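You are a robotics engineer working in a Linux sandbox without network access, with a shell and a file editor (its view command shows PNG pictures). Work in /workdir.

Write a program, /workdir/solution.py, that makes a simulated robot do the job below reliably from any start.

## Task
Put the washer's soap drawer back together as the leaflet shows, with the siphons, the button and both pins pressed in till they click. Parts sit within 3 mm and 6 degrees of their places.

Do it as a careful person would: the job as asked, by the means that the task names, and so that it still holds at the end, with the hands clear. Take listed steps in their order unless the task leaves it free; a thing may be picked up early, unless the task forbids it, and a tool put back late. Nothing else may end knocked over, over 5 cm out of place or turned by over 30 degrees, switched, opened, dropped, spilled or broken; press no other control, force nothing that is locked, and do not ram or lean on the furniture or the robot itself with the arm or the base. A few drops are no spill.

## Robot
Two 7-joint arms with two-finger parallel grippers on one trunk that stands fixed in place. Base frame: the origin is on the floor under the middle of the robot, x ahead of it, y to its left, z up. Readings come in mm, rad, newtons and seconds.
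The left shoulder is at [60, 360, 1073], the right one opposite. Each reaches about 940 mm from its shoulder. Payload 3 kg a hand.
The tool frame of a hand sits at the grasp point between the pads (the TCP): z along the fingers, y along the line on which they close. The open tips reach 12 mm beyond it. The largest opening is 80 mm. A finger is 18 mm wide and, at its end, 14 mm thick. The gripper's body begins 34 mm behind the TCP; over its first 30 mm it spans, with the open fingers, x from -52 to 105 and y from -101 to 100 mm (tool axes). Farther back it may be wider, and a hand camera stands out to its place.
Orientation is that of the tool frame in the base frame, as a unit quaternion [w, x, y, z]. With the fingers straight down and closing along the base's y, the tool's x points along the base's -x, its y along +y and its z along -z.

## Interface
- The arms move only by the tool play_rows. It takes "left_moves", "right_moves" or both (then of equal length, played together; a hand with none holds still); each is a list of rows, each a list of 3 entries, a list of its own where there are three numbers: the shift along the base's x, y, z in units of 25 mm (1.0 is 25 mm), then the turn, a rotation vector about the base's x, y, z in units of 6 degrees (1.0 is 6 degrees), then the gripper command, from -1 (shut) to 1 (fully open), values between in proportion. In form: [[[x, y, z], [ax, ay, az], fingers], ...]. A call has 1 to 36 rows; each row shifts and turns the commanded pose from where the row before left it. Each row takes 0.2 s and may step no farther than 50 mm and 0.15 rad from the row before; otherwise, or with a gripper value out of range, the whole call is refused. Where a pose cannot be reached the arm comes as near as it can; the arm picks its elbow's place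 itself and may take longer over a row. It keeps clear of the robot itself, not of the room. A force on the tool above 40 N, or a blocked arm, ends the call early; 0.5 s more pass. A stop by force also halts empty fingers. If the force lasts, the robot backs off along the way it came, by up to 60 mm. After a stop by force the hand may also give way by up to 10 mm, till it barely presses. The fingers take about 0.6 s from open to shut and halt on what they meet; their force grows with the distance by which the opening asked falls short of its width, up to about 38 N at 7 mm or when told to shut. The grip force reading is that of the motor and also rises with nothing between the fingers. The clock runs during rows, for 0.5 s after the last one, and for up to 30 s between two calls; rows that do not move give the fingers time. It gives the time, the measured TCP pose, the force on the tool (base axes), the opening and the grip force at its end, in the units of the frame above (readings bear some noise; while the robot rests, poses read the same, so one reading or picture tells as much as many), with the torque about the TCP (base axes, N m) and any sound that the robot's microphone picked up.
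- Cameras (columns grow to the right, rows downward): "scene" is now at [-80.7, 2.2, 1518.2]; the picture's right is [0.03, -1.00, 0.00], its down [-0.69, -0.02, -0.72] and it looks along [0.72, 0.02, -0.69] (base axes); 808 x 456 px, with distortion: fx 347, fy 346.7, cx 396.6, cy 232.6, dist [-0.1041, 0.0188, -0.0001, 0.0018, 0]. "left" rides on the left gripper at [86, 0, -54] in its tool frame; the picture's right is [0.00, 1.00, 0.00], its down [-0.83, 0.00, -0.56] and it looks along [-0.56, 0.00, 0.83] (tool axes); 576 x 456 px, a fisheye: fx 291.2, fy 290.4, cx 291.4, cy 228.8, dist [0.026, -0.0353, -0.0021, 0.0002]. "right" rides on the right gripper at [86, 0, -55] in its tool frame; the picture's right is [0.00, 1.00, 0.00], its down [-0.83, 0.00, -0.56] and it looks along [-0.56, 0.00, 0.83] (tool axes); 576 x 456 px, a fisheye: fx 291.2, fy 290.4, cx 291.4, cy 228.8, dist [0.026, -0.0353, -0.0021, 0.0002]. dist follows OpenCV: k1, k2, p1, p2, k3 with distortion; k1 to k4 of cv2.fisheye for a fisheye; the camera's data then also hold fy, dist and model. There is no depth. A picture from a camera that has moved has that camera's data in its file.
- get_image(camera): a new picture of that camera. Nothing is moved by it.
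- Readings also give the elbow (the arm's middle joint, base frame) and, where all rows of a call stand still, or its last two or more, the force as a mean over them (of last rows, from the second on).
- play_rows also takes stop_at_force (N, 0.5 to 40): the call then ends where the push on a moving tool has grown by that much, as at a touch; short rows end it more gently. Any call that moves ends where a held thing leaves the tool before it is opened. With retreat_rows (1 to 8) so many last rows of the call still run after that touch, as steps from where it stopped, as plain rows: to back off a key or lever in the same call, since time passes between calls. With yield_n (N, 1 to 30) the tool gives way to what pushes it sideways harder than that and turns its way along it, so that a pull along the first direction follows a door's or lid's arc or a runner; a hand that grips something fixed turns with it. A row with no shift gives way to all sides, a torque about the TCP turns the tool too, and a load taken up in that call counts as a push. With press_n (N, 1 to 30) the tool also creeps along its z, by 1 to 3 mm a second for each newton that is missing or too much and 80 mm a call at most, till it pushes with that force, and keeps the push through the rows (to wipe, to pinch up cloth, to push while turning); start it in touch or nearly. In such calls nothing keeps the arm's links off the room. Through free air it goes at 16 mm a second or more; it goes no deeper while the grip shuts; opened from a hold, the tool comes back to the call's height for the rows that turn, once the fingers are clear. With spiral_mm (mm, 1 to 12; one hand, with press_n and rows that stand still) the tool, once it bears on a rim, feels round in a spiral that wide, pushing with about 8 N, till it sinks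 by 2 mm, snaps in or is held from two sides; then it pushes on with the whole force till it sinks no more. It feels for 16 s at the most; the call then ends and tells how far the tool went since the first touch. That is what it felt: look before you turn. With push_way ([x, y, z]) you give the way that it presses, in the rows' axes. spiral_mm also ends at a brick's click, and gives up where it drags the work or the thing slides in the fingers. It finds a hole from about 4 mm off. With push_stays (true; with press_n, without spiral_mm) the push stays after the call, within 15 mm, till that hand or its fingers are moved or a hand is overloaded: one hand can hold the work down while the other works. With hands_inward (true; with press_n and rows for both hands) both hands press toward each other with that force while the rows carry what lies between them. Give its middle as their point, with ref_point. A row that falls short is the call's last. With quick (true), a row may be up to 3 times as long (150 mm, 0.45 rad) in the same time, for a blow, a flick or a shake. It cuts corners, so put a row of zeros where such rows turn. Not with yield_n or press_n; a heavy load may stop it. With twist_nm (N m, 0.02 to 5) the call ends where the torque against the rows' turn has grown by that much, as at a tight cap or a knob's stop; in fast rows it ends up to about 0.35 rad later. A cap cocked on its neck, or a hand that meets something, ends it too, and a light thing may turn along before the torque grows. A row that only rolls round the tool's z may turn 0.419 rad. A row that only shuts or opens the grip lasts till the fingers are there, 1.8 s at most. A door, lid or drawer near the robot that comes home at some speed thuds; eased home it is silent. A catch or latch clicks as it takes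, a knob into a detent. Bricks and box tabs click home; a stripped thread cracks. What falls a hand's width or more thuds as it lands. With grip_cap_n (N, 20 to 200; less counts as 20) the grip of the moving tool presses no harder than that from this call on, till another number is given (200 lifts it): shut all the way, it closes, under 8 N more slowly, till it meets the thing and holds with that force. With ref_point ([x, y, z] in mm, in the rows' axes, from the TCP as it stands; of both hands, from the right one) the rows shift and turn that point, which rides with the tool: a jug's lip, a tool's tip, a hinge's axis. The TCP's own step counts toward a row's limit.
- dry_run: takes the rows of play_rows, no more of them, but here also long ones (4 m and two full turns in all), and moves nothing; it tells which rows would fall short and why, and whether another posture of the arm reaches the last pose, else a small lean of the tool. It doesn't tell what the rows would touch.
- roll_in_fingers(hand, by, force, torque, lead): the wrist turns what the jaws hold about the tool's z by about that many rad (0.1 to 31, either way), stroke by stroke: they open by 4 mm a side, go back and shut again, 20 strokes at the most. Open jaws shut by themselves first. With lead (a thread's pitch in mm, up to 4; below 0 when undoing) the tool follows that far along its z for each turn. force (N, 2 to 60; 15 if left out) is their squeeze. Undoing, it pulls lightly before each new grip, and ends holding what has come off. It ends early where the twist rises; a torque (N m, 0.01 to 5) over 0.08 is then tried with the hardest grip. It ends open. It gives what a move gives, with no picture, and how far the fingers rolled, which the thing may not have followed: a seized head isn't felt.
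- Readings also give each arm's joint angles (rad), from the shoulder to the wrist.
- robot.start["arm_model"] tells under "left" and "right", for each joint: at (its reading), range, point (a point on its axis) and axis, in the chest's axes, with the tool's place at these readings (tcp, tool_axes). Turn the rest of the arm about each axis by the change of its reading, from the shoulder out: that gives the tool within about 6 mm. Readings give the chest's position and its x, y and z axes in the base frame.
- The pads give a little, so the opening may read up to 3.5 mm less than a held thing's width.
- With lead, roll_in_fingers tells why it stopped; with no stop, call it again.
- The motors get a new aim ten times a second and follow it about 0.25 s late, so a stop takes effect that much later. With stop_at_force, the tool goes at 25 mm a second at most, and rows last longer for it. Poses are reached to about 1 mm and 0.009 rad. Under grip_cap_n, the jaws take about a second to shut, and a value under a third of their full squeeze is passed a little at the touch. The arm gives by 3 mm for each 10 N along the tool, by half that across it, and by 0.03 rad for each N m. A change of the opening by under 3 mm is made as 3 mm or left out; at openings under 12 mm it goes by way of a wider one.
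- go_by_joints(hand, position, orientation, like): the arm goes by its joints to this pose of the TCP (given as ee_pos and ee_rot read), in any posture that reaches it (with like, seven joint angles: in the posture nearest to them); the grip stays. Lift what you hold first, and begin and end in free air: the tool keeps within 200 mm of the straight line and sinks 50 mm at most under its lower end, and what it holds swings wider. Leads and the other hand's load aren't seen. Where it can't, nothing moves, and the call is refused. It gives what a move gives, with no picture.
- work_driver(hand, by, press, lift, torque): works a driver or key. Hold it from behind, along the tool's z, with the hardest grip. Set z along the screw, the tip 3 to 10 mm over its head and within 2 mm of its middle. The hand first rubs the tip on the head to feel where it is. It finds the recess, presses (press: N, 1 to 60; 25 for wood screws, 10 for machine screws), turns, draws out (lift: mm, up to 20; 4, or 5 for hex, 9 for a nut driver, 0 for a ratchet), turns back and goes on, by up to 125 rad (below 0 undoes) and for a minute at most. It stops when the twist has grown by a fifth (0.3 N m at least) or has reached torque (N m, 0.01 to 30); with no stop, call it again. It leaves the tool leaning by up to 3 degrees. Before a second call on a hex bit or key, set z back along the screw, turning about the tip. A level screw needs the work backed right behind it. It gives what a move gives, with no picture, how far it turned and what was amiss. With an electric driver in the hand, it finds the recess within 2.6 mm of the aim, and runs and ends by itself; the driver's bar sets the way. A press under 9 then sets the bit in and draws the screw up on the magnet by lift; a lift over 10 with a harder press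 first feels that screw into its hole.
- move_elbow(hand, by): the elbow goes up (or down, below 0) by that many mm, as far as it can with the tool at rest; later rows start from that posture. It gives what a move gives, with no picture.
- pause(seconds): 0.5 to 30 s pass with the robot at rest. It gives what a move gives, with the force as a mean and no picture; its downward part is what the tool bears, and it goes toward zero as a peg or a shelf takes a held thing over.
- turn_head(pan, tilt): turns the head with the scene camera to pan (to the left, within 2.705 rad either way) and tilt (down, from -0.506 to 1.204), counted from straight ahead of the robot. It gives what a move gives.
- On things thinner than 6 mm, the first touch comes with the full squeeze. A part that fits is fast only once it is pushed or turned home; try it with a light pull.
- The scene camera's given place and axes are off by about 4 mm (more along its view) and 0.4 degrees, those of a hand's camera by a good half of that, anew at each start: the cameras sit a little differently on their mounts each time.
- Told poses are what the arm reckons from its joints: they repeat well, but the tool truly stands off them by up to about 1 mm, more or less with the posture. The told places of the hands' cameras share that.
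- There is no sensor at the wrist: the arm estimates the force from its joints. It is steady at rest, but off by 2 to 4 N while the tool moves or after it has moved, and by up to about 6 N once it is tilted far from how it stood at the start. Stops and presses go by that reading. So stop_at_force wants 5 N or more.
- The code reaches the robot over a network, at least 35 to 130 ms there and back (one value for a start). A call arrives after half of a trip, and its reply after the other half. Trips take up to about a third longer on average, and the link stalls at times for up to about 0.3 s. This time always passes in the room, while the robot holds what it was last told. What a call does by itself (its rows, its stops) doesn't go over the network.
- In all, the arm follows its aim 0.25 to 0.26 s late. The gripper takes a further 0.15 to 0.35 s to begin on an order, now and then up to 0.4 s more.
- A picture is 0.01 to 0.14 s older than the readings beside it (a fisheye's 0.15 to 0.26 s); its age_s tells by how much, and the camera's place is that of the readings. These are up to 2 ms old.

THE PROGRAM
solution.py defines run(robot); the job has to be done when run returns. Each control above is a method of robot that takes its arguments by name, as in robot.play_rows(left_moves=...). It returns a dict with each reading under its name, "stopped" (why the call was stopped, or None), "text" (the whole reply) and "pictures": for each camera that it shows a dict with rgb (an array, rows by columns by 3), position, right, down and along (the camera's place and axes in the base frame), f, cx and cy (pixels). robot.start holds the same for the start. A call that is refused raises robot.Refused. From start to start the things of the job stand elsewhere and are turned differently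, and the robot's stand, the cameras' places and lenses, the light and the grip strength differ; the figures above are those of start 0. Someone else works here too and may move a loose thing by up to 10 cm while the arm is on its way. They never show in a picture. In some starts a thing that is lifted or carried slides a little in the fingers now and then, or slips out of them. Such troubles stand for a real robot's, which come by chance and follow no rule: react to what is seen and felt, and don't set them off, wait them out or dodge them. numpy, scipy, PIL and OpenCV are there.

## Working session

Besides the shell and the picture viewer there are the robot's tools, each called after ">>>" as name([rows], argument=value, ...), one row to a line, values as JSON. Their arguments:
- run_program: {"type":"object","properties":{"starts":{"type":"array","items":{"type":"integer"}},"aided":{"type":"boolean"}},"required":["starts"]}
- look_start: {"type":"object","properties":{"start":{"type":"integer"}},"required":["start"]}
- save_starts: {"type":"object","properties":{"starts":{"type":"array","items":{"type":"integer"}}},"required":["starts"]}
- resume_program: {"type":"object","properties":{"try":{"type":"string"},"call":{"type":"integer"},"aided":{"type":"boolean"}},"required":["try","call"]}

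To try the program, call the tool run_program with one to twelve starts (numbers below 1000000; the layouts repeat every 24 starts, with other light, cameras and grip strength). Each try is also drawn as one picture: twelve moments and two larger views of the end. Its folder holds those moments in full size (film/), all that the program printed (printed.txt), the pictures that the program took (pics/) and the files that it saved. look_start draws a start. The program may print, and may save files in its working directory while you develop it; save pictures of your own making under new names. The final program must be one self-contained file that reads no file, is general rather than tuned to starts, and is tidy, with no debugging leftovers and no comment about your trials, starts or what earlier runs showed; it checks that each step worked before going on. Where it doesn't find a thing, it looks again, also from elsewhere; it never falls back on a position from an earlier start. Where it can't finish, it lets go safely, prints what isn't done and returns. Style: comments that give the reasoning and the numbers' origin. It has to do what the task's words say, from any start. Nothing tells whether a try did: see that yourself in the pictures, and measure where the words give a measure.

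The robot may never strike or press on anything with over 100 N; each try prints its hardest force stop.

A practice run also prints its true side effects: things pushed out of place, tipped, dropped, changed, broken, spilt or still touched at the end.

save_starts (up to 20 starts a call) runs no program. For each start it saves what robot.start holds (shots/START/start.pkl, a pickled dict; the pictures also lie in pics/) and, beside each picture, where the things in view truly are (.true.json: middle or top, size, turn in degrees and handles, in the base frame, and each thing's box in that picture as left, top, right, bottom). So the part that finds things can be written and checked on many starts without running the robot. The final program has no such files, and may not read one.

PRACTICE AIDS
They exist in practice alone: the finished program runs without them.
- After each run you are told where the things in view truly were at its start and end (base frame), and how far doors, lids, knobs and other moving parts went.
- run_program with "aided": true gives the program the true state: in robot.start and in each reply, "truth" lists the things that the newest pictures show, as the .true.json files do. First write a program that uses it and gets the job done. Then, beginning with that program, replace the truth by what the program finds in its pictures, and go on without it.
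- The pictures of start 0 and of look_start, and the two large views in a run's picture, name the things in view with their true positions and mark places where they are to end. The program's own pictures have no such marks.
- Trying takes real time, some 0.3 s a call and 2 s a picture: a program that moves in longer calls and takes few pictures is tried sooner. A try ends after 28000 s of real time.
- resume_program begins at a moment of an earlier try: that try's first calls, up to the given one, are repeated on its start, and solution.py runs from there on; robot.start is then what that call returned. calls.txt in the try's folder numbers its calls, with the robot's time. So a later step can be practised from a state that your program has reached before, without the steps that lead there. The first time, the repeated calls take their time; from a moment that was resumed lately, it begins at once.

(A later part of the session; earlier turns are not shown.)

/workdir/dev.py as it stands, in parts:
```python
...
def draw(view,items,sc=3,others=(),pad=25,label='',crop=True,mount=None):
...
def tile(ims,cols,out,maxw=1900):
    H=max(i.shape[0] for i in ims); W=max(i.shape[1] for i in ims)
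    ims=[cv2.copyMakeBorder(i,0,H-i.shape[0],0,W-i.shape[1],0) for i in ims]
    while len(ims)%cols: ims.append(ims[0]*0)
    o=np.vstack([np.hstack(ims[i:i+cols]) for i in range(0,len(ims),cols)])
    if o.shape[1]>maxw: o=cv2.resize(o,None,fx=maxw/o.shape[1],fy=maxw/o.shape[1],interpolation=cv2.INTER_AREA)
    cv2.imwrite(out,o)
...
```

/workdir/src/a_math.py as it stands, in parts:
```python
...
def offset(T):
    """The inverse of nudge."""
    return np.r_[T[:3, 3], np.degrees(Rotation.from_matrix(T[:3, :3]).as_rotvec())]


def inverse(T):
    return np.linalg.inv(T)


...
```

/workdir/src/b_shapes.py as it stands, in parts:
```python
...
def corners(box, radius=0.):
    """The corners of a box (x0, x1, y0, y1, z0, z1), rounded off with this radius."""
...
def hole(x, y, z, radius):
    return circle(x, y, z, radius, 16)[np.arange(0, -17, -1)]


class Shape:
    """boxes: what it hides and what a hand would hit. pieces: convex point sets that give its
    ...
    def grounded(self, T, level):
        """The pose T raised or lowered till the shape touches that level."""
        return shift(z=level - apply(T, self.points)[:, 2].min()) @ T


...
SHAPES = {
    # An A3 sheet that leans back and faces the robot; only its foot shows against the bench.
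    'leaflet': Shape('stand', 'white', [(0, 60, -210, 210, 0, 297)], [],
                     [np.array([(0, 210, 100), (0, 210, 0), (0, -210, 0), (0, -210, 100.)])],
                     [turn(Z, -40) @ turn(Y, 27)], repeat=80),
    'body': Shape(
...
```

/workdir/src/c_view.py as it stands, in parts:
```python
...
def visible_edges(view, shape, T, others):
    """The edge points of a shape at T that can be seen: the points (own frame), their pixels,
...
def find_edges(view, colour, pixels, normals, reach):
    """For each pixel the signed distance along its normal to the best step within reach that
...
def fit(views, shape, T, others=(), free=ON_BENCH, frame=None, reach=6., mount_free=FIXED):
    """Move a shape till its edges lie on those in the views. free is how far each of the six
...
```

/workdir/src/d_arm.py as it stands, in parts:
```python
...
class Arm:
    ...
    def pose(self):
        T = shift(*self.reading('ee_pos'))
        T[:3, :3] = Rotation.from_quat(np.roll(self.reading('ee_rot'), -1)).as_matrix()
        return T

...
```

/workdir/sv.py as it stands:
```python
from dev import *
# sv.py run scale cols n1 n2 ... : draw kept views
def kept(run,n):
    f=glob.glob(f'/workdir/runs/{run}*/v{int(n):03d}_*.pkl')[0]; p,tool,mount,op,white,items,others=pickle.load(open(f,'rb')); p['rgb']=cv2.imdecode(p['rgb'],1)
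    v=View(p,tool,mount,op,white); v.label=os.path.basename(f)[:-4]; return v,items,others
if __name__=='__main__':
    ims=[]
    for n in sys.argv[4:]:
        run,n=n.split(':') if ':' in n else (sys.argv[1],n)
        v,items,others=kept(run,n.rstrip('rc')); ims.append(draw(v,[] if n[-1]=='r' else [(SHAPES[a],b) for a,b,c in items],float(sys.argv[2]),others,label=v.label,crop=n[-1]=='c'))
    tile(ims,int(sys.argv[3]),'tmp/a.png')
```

>>> run_program(starts=[8,20,3,11], aided=true)

```text
start 8: the program ran to its end; ended at 557 s after 304 calls; force stops 0; side effects: sd siphon0 is still touched; picture: runs/019_start8/film.png
truly, at the start (base frame, mm): soap drawer body middle [594.0, 128.0, 772.0], turned -174.0 degrees; strainer middle [724.0, 355.0, 778.0], turned -87.0 degrees; gel gate middle [726.0, 305.0, 779.0], turned -87.0 degrees; prewash divider middle [722.0, 405.0, 778.0], turned -87.0 degrees; softener cup middle [584.0, 319.0, 762.0], turned -64.0 degrees; bleach cup middle [491.0, 420.0, 762.0], turned -94.0 degrees; cup cover middle [812.0, 78.0, 749.0], turned -110.0 degrees; drawer front middle [852.0, -335.0, 775.0], turned 169.0 degrees; softener siphon middle [522.0, -12.0, 751.0], turned -85.0 degrees; bleach siphon middle [697.0, -71.0, 751.0], turned 162.0 degrees; release button middle [498.0, -304.0, 751.0], turned -100.0 degrees; locking pin middle [639.0, -408.0, 748.0], turned -88.0 degrees; locking pin middle [618.0, -161.0, 748.0], turned 109.0 degrees; draining block middle [724.0, 355.0, 751.0], turned -87.0 degrees; pin holder middle [680.0, -350.0, 752.0], turned -90.0 degrees
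truly, at the end (base frame, mm): soap drawer body middle [596.0, 145.0, 772.0], turned -171.0 degrees; strainer middle [687.0, 186.0, 776.0], turned -171.0 degrees; gel gate middle [620.0, 176.0, 777.0], turned -171.0 degrees; prewash divider middle [561.0, 167.0, 777.0], turned -171.0 degrees; softener cup middle [638.0, 112.0, 766.0], turned 9.0 degrees; bleach cup middle [570.0, 103.0, 766.0], turned 9.0 degrees; cup cover middle [812.0, 78.0, 749.0], turned -110.0 degrees; drawer front middle [852.0, -335.0, 775.0], turned 169.0 degrees; softener siphon middle [638.0, 113.0, 831.0], turned -73.0 degrees; bleach siphon middle [570.0, 103.0, 781.0], turned 96.0 degrees; release button middle [498.0, -304.0, 751.0], turned -100.0 degrees; locking pin middle [639.0, -408.0, 748.0], turned -88.0 degrees; locking pin middle [618.0, -161.0, 748.0], turned 109.0 degrees; draining block middle [724.0, 355.0, 751.0], turned -87.0 degrees; leaflet middle [997.0, 46.0, 873.0], turned -91.0 degrees; pin holder middle [680.0, -350.0, 752.0], turned -90.0 degrees
FAILED the softener siphon does not go into its place

start 20: the program ran to its end; ended at 754 s after 436 calls; force stops 0; side effects: sd pin1 is still touched; picture: runs/019_start20/film.png
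truly, at the start (base frame, mm): soap drawer body middle [675.0, 107.0, 772.0], turned 81.0 degrees; strainer middle [667.0, 338.0, 778.0], turned -96.0 degrees; gel gate middle [662.0, 288.0, 779.0], turned -96.0 degrees; prewash divider middle [673.0, 387.0, 778.0], turned -96.0 degrees; softener cup middle [882.0, 318.0, 762.0], turned -54.0 degrees; bleach cup middle [629.0, 498.0, 762.0], turned 130.0 degrees; cup cover middle [491.0, 315.0, 749.0], turned 69.0 degrees; drawer front middle [592.0, -145.0, 775.0], turned -45.0 degrees; softener siphon middle [669.0, -377.0, 751.0], turned 41.0 degrees; bleach siphon middle [541.0, 17.0, 751.0], turned -72.0 degrees; release button middle [779.0, -119.0, 751.0], turned 72.0 degrees; locking pin middle [841.0, -338.0, 748.0], turned 3.0 degrees; locking pin middle [553.0, -326.0, 748.0], turned -179.0 degrees; draining block middle [667.0, 338.0, 751.0], turned -96.0 degrees; pin holder middle [680.0, -300.0, 752.0], turned -90.0 degrees
truly, at the end (base frame, mm): soap drawer body middle [676.0, 103.0, 772.0], turned 80.0 degrees; strainer middle [686.0, 4.0, 776.0], turned 80.0 degrees; gel gate middle [698.0, 71.0, 777.0], turned 80.0 degrees; prewash divider middle [708.0, 130.0, 777.0], turned 81.0 degrees; softener cup middle [631.0, 74.0, 766.0], turned 81.0 degrees; bleach cup middle [642.0, 142.0, 766.0], turned -100.0 degrees; cup cover middle [637.0, 109.0, 804.0], turned 80.0 degrees; drawer front middle [694.0, 219.0, 775.0], turned 80.0 degrees; softener siphon middle [631.0, 74.0, 781.0], turned -1.0 degrees; bleach siphon middle [642.0, 142.0, 781.0], turned -24.0 degrees; release button middle [620.0, 9.0, 794.0], turned -90.0 degrees; locking pin middle [841.0, -338.0, 748.0], turned 3.0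 degrees; locking pin middle [650.0, 212.0, 830.0], turned -111.0 degrees; draining block middle [667.0, 338.0, 751.0], turned -96.0 degrees; leaflet middle [968.0, 20.0, 873.0], turned -93.0 degrees
FAILED the first pin does not go into its place

start 3: the program ran to its end; ended at 421 s after 231 calls; force stops 0; side effects: sd siphon1 is still touched; picture: runs/019_start3/film.png
truly, at the start (base frame, mm): soap drawer body middle [660.0, 189.0, 772.0], turned 82.0 degrees; strainer middle [638.0, 425.0, 778.0], turned -91.0 degrees; gel gate middle [637.0, 375.0, 779.0], turned -91.0 degrees; prewash divider middle [639.0, 475.0, 778.0], turned -91.0 degrees; softener cup middle [547.0, 591.0, 762.0], turned 140.0 degrees; bleach cup middle [502.0, 344.0, 762.0], turned 4.0 degrees; cup cover middle [498.0, 196.0, 749.0], turned -78.0 degrees; drawer front middle [789.0, -24.0, 775.0], turned 178.0 degrees; softener siphon middle [506.0, -5.0, 751.0], turned 84.0 degrees; bleach siphon middle [621.0, 10.0, 751.0], turned -72.0 degrees; release button middle [685.0, -315.0, 751.0], turned -24.0 degrees; locking pin middle [736.0, -175.0, 748.0], turned -104.0 degrees; locking pin middle [683.0, -43.0, 748.0], turned -95.0 degrees; draining block middle [638.0, 425.0, 751.0], turned -91.0 degrees; pin holder middle [680.0, -250.0, 752.0], turned -90.0 degrees; leaflet middle [955.0, 50.0, 873.0], turned -92.0 degrees
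truly, at the end (base frame, mm): soap drawer body middle [696.0, 242.0, 772.0], turned -174.0 degrees; strainer middle [788.0, 278.0, 776.0], turned -174.0 degrees; gel gate middle [722.0, 272.0, 777.0], turned -174.0 degrees; prewash divider middle [662.0, 266.0, 777.0], turned -174.0 degrees; softener cup middle [735.0, 207.0, 766.0], turned -174.0 degrees; bleach cup middle [668.0, 200.0, 766.0], turned -174.0 degrees; cup cover middle [498.0, 196.0, 749.0], turned -78.0 degrees; drawer front middle [789.0, -24.0, 775.0], turned 178.0 degrees; softener siphon middle [506.0, -5.0, 751.0], turned 84.0 degrees; bleach siphon middle [667.0, 205.0, 838.0], turned -90.0 degrees; release button middle [685.0, -315.0, 751.0], turned -24.0 degrees; locking pin middle [736.0, -175.0, 748.0], turned -104.0 degrees; locking pin middle [683.0, -43.0, 748.0], turned -95.0 degrees; draining block middle [638.0, 425.0, 751.0], turned -91.0 degrees; leaflet middle [955.0, 50.0, 873.0], turned -92.0 degrees
FAILED the bleach siphon does not go into its place

start 11: the program ran to its end; ended at 465 s after 268 calls; force stops 0; side effects: none; picture: runs/019_start11/film.png
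truly, at the start (base frame, mm): soap drawer body middle [588.0, 143.0, 772.0], turned 79.0 degrees; strainer middle [660.0, 384.0, 778.0], turned -69.0 degrees; gel gate middle [678.0, 337.0, 779.0], turned -69.0 degrees; prewash divider middle [642.0, 430.0, 778.0], turned -69.0 degrees; softener cup middle [782.0, 213.0, 762.0], turned 98.0 degrees; bleach cup middle [642.0, 559.0, 762.0], turned -89.0 degrees; cup cover middle [483.0, 485.0, 749.0], turned 68.0 degrees; drawer front middle [618.0, -334.0, 775.0], turned 98.0 degrees; softener siphon middle [789.0, -87.0, 751.0], turned -106.0 degrees; bleach siphon middle [442.0, 167.0, 751.0], turned 131.0 degrees; release button middle [515.0, -116.0, 751.0], turned 12.0 degrees; locking pin middle [745.0, -30.0, 748.0], turned -102.0 degrees; locking pin middle [541.0, -237.0, 748.0], turned 149.0 degrees; draining block middle [660.0, 384.0, 751.0], turned -69.0 degrees; pin holder middle [680.0, -250.0, 752.0], turned -90.0 degrees
truly, at the end (base frame, mm): soap drawer body middle [599.0, 115.0, 772.0], turned -117.0 degrees; strainer middle [618.0, 213.0, 776.0], turned -117.0 degrees; gel gate middle [587.0, 153.0, 777.0], turned -117.0 degrees; prewash divider middle [560.0, 99.0, 777.0], turned -117.0 degrees; softener cup middle [650.0, 130.0, 766.0], turned 63.0 degrees; bleach cup middle [618.0, 68.0, 766.0], turned -117.0 degrees; cup cover middle [634.0, 99.0, 804.0], turned 63.0 degrees; drawer front middle [618.0, -334.0, 775.0], turned 98.0 degrees; softener siphon middle [650.0, 130.0, 781.0], turned -27.0 degrees; bleach siphon middle [618.0, 68.0, 781.0], turned 151.0 degrees; release button middle [567.0, -94.0, 754.0], turned 24.0 degrees; locking pin middle [745.0, -30.0, 748.0],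 turned -102.0 degrees; locking pin middle [541.0, -237.0, 748.0], turned 149.0 degrees; draining block middle [660.0, 384.0, 751.0], turned -69.0 degrees
FAILED the button slipped out of the fingers
```

```bash
cd /workdir; f(){ sed -n "/checkpoint $2/,\$p" runs/019_start$1/log.txt | grep -v -e 'locate body' -e travel -e felt| cut -c1-150 | head -$3; }; echo ==8; f 8 'softener siphon' 24; echo ==20; f 20 front 36; echo ==3; f 3 'bleach siphon' 16; echo ==11; f 11 button 14
```

```text
==8
[203] == checkpoint softener siphon
[205] locate softener siphon v061 1.00/106 [ 0.   0.1 -0.1  0.1 -0.  -0. ]
[209] grasp softener siphon 16.6 18.0
[212] load softener siphon v062 0.95/75 [-0.3  0.1  1.   0.  -0.1 -0.2] 16.6
[213] unwind left [-2.5  0.9  2.2  2.6 -0.7  1.3  0.1]
[214] unwound left [-0.4 -0.5  0.   2.6  0.   1.  -0.4]
[217] grasp softener siphon 21.5 23.0
[222] load softener siphon v064 0.40/96 [-0.   0.   1.5  0.  -0.   0. ] 21.5
[222] load softener siphon v065 0.60/94 [ 0.1 -0.   2.3  0.  -5.1  0. ] 21.5
[224] load softener siphon v067 0.38/94 [-0.  -0.  -0.1 -0.  -0.1 -0. ] 21.5
[224] load softener siphon v068 0.59/91 [ 1.1 -0.   0.5 -0.1 -7.5  0. ] 21.5
[226] load softener siphon v070 0.67/93 [-0.   0.  -0.1 -0.1 -0.  -0. ] 21.5
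[228] down [ 7.   0.8 31.1 -0.1 -0.1  0.1] F [0.8 0.2 0.6] 21.5
[229] down [ 6.5  0.7 28.4 -0.1 -0.1  0.1] F [ 0.7 -0.3  0.4] 21.5
[231] load softener siphon v072 0.59/93 [-0.   0.  -0.1 -0.1 -0.  -0. ] 21.5
[233] down [ 7.4 -0.2 31.5 -0.2 -0.2 -0.3] F [ 0.3 -1.1 -0.6] 21.5
[235] down [ 6.5  1.7 28.1  0.  -0.2 -0.5] F [ 0.6 -0.4  1.2] 21.5
[237] load softener siphon v074 0.61/93 [-0.   0.  -0.1 -0.   0.  -0. ] 21.5
[237] miss [-1.  -0.9  4.2  0.1  0.2  0.4]
[239] load softener siphon v076 0.58/93 [-0.  -0.  -0.1 -0.   0.  -0. ] 21.5
[241] down [ 7.2  0.2 31.9  0.1  0.2  0.1] F [ 0.7 -0.9  0.6] 21.5
[243] down [ 4.6  2.5 24.1 -0.1  0.2 -0.1] F [-0.5 -2.3 -0.9] 21.1
[245] load softener siphon v078 0.67/91 [-0.   0.   0.2 -0.   0.  -0. ] 21.1
[245] miss [-0.9 -3.2  0.3 -0.5 -0.3  0.4]
==20
[284] == checkpoint front
[286] locate front v068 0.17/330 [-4.1 -9.1 -0.   0.   0.  -0.3]
[290] again front 0.801901414870415 [[  0.7   0.7   0.  643.4]
 [ -0.7   0.7   0.  -89.4]
 [  0.    0.    1.  738.8]
 [  0.    0.    0.    1. ]]
[290] TROUBLE the front was not where it had been
[292] locate front v069 0.62/317 [-0.8  0.2 -0.1  0.   0.  -0.6]
[296] grasp front 7.5 8
[299] load front v071 0.67/304 [-1.4 -0.   3.3 -0.1  0.8  0.3] 7.5
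[301] load front v073 0.67/304 [-1.3 -0.   3.2 -0.1  0.6  0.3] 7.5
[303] down [-0.7  0.4 53.3  0.2  0.3  0.1] F [ 1.2  0.2 -1.6] 7.5
[306] down [-0.   0.5 -1.4  0.2  0.3  0.1] F [ 1.8 -1.3 -2.4] 7.5
[309] SEATED front v074 0.62/290 [ 0.8 -1.4 -2.6 -0.4 -0.6 -0.7] true [array([121.8,  -1.2,  35. ])]
[309] == checkpoint first pin
[311] unwind right [-2.6  0.9  2.2  2.6 -0.7  1.3  0.1]
[312] unwound right [-0.4 -0.5  0.   2.6  0.   1.  -0.4]
[314] locate first pin v075 0.93/56 [-0.   1.2  0.7 -1.4 -0.  -0. ]
[318] grasp first pin 4.9 6.0
[321] load first pin v076 0.43/7 [ 1.4  0.   0.5 -0.   0.   0. ] 4.9
[321] load first pin v077 1.00/4 [ 0.9 -0.   1.7  0.  12.3 -0. ] 4.9
[324] grasp first pin 14.6 16.0
[329] load first pin v079 0.53/43 [-0.   0.  -0.3  0.  -0.  -0. ] 14.6
[331] load first pin v081 0.71/42 [-0.  -0.  -3.4  0.   0.  -0. ] 14.6
[331] miss [0.4 0.3 2.9 0.1 0.2 0. ]
[333] load first pin v083 0.60/42 [-0.   0.  -3.4  0.  -0.   0. ] 14.6
[335] down [-0.3 -0.2 23.   0.   0.2  0. ] F [ 0.4 -0.9 -2.4] 14.6
[337] down [ 0.2  0.  12.2  0.   0.2  0. ] F [ 0.1  0.  -2.6] 14.6
[339] load first pin v085 0.60/42 [ 0.   0.  -3.3  0.   0.   0. ] 14.6
[339] load first pin v086 0.81/47 [-3.  -0.  -2.9  0.   8.3  0. ] 14.6
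[341] load first pin v088 0.71/48 [ 0. -0.  0.  0.  0. -0.] 14.6
[343] down [-3.5 -0.  22.6 -0.2 -0.1  0.1] F [ 0.5 -2.4 -1. ] 14.6
[346] down [-0.5 -0.   6.6 -0.3 -0.2  0.2] F [ 0.   1.5 -0.8] 14.6
[348] load first pin v090 0.67/48 [ 0.   0.  -0.2  0.   0.  -0. ] 14.6
[348] miss [ 0.9  0.7  2.7  0.3  0.  -0.1]
[350] load first pin v092 0.69/48 [0.  0.  0.1 0.  0.  0. ] 14.6
==3
[128] == checkpoint bleach siphon
[131] locate bleach siphon v035 0.98/105 [ 0.1 -0.1  0.6  0.2 -0.  -0. ]
[135] grasp bleach siphon 16.5 18.0
[138] load bleach siphon v036 0.96/78 [-1.2  0.  -0.1 -0.   0.2  0. ] 16.5
[141] grasp bleach siphon 21.3 23.0
[146] load bleach siphon v038 0.71/93 [ 0.   0.   1.1  0.1 -0.  -0. ] 21.4
[148] load bleach siphon v040 0.52/93 [ 0.   0.   1.2  0.  -0.   0. ] 21.4
[148] load bleach siphon v041 0.68/87 [ -0.3  -0.    3.   -0.1 -10.2   0. ] 21.4
[150] load bleach siphon v043 0.66/88 [-0.  -0.  -0.1 -0.  -0.   0. ] 21.4
[152] down [ 5.7 -0.  31.7  0.1  0.1  0.1] F [-0.1 -1.  -0.2] 21.4
[153] down [ 4.8  0.4 29.3  0.1  0.1  0.1] F [-0.5 -1.5  1.5] 21.4
[155] load bleach siphon v045 0.68/88 [-0.   0.  -0.1 -0.  -0.   0. ] 21.4
[157] down [ 5.8 -0.3 30.9 -0.3 -0.2 -0.2] F [ 0.   0.2 -0.4] 21.4
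[159] down [ 4.5  1.8 29.1 -0.2 -0.3 -0.2] F [-0.9  1.4  1.9] 21.4
[161] load bleach siphon v047 0.75/87 [-0.   0.  -0.2  0.  -0.   0. ] 21.4
[161] miss [-1.  -1.   4.8  0.1  0.3  0.3]
==11
[238] == checkpoint button
[241] locate button v065 0.94/64 [ 0.  -0.8 -0.2  0.4 -0.   0. ]
[245] grasp button 6.5 8.0
[247]    >> stopped in row 5 (right hand): the held thing left the tool; the commanded pose is now the measured one
[247] tion.py", line 656, in move
    return self.play(poses + [here] * rest, **options)
           ~~~~~~~~~^^^^^^^^^^^^^^^^^^^^^^^^^^^^^^^^^^
  File "solution.py", line 635, in play
    raise Lost(f'the {self.load.name} slipped out of the fingers')
<run_path>.Lost: the button slipped out of the fingers

[268] == checkpoint dump
```

```bash
cd /workdir && cat > t20.py <<'E'
from sv import *
ims=[]
for run,n in (('019_start8',64),('019_start3',40),('019_start3',38),('019_start20',79),('019_start20',83),('019_start20',76)):
    v,items,others=kept(run,n); ims.append(draw(v,[(SHAPES[a],b) for a,b,c in items],4,[],label=v.label,pad=30))
tile(ims,3,'tmp/a.png',1500)
E
python t20.py
```

```text
(no output)
```

View /workdir/tmp/a.png

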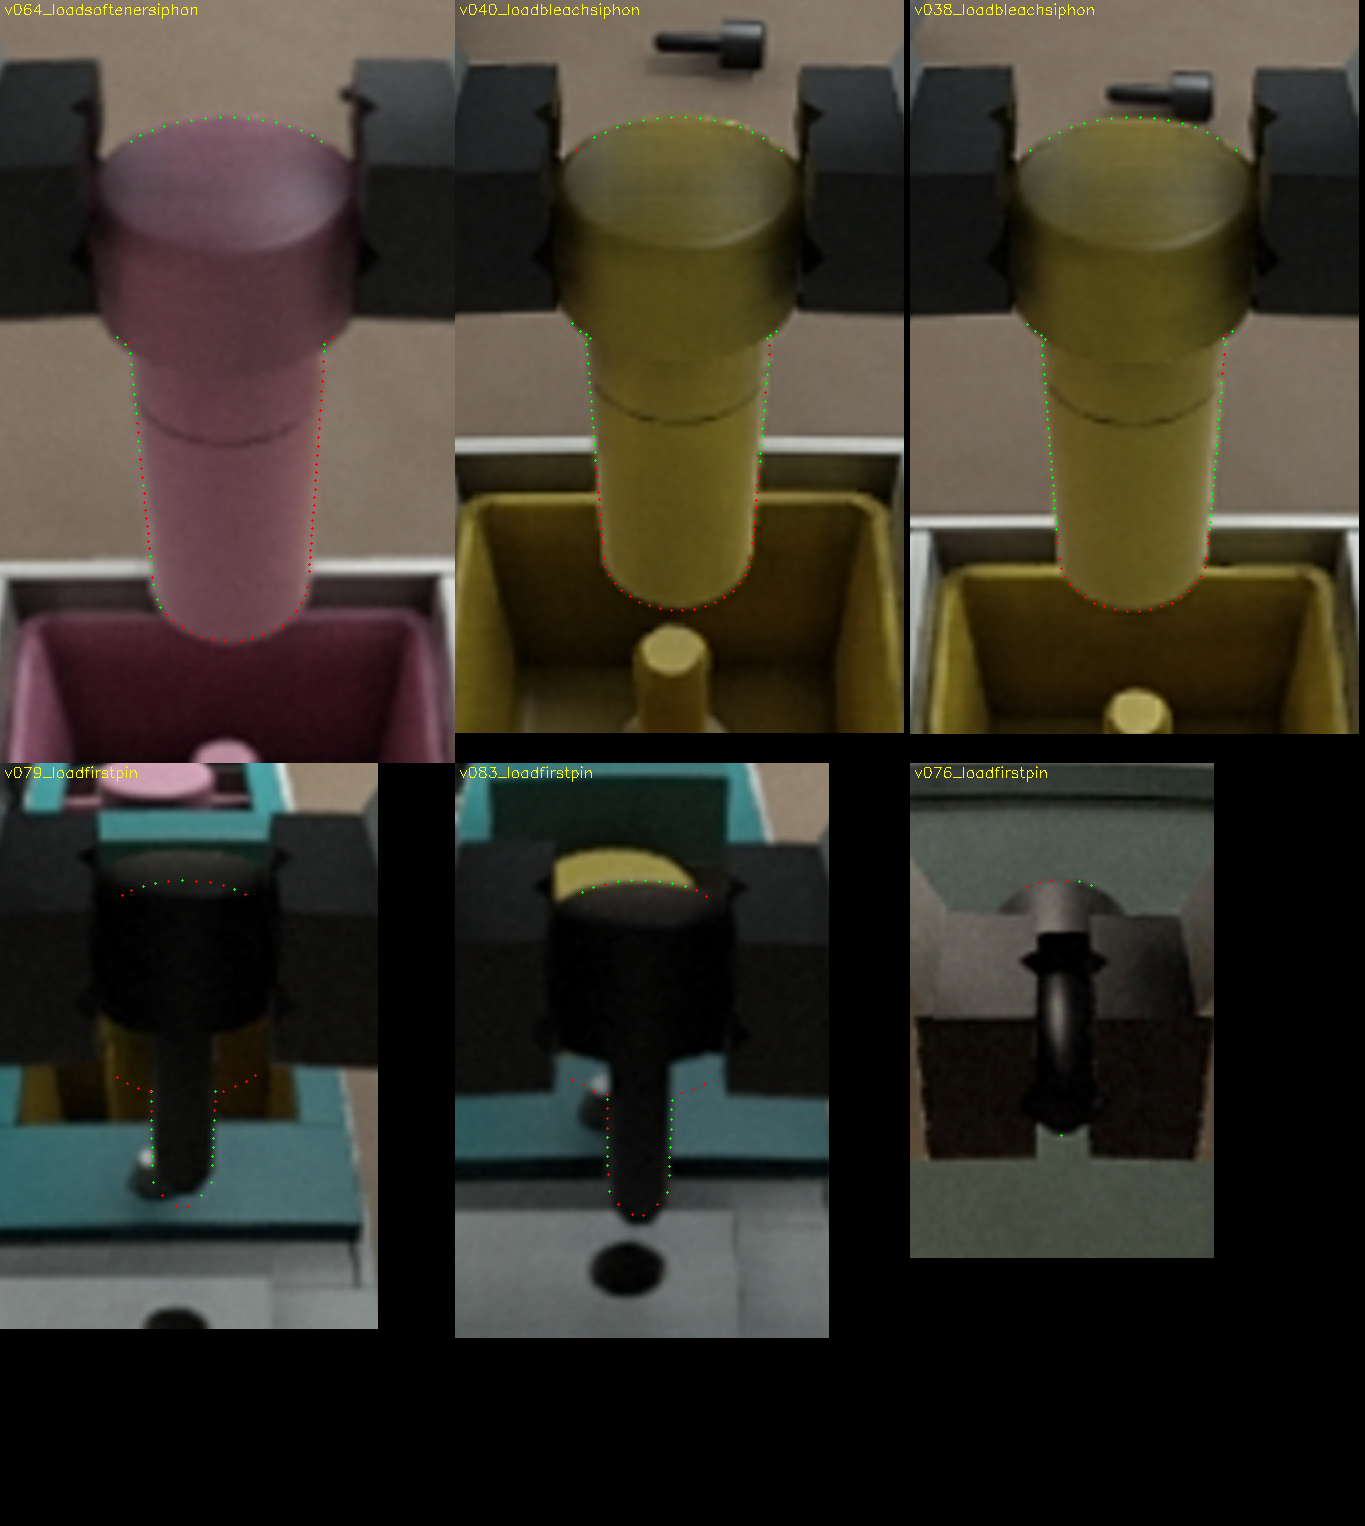

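```bash
cd /workdir
python sv.py 019_start20 2 2 69c 73c 74c 68r && python -c "
import cv2;a=cv2.imread('tmp/a.png');cv2.imwrite('tmp/a.png',cv2.resize(a,None,fx=.85,fy=.85))"
```

```text
(no output)
```

View /workdir/tmp/a.png

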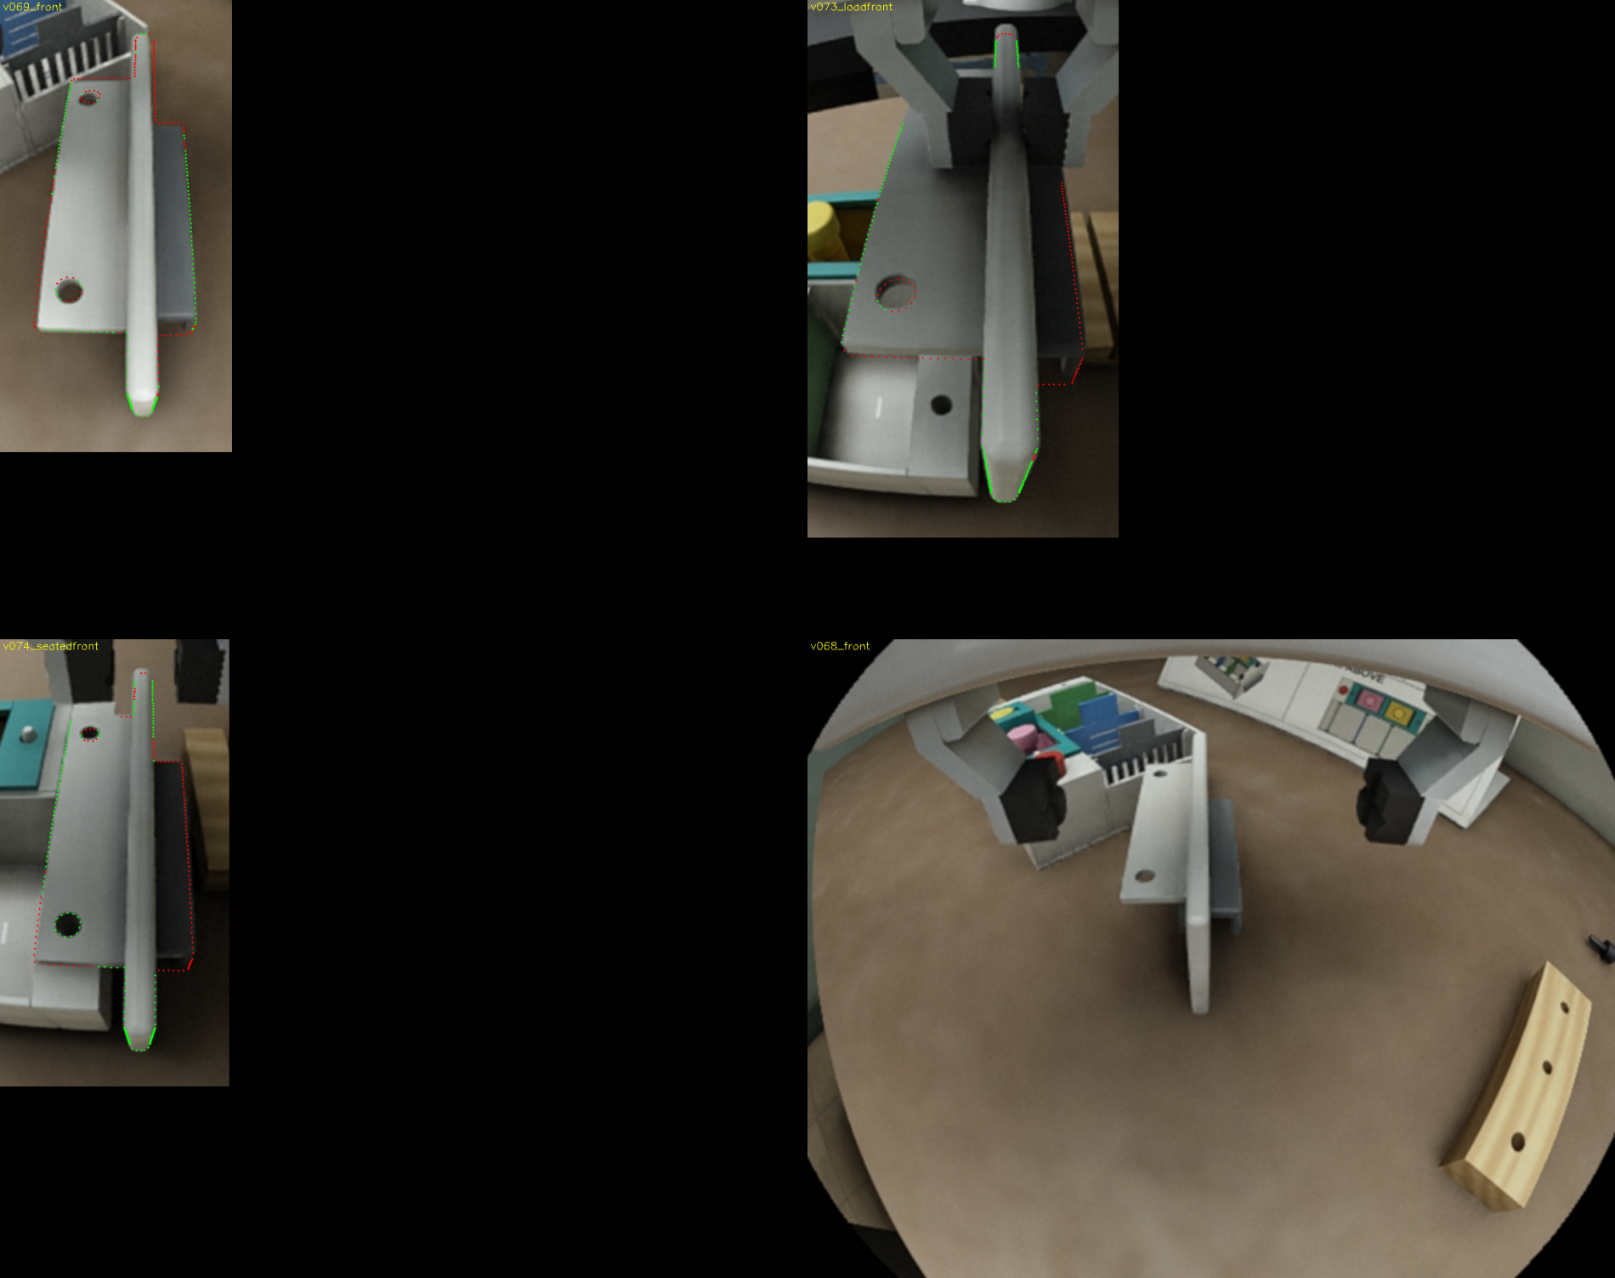

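```bash
cd /workdir && cat > t19.py <<'E'
from sv import *
def make(L,H,r,f0,f1,fl,fx,hx,hr,x0,x1):
    return Shape('front','white',[(x0,x1,-L,L,0,H),(fx,3,-fl,fl,f0,f1),(11,25,-46,46,22,40),(-5,3,-28,28,0,56)],
        [corners((x0,x1,-L,L,0,H),r),corners((fx,x0+1,-fl,fl,f0,f1))],[hole(hx,42,f1,hr),hole(hx,-42,f1,hr)])
D=[]
for n in (68,69,71,73,74):
    v,items,others=kept('019_start20',n); held=n in(71,73); T=items[0][2] if held else items[0][1]
    if n==68: T=kept('019_start20',69)[1][0][1]
    if not held: T=SHAPES['front'].grounded(T,740)
    D.append([v,T,[],dict(free=(1,.2,1,.3,.5,.3) if held else (5,5,.3,0,0,5),frame=v.tool if held else None)])
def cost(p):
    c=n=0; sh=make(*p)
    for v,T,others,kw in D:
        T=fit([v],sh,T,others,reach=1.1,**kw).pose
        pts,px,nm,s=visible_edges(v,sh,T,others); m,cl=find_edges(v,'white',px,nm,4.)
        c+=np.sum(np.where(cl>.1,np.log1p(((m-.15)/.5)**2),3.)); n+=len(m)
    return c/n
p=np.array([76,70,2.5,56,60,54,-25,-15.5,4,3,11.])
for step in (1,.5,.25):
    for d in D: d[1]=fit([d[0]],make(*p),d[1],d[2],reach=2,**d[3]).pose
    best=cost(p)
    for k in range(2,len(p)):
        for sg in (1,-1):
            while True:
                q=p.copy(); q[k]+=sg*step; c=cost(q)
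                if c<best-2e-3: best,p=c,q
                else: break
    print(p,best)
ims=[]
for v,T,others,kw in D:
    f=fit([v],make(*p),T,others,reach=3,**kw); print(f.share,offset(inverse(v.tool)@f.pose)[:3], f.pose[2,3]); ims.append(draw(v,[(make(*p),f.pose)],2.5,others,pad=10))
tile(ims,5,'tmp/a.png')
E
time python t19.py
```

```text
[ 76.   70.    1.5  56.   58.   55.  -24.  -15.5   4.    3.   11. ] 0.8817280404432448
[ 76.   70.    2.5  56.5  58.   55.  -24.  -15.5   4.    3.   10.5] 0.6324435673996313
[ 76.    70.     2.    56.75  58.    55.   -24.   -15.5    4.     3.    10.5 ] 0.5377580717374189
0.9908675799086758 [-76.35  11.67 124.04] 739.8717695636465
0.9401408450704225 [ -0.4    9.02 124.13] 739.6647929909592
0.9206896551724137 [-0.16  7.23 71.93] 822.8712212408683
0.9241379310344827 [-0.19  7.2  71.92] 809.011814686685
0.8566176470588235 [  0.99   6.96 124.1 ] 740.5618698504849
real	0m6.030s
user	0m6.144s
sys	0m0.104s
```

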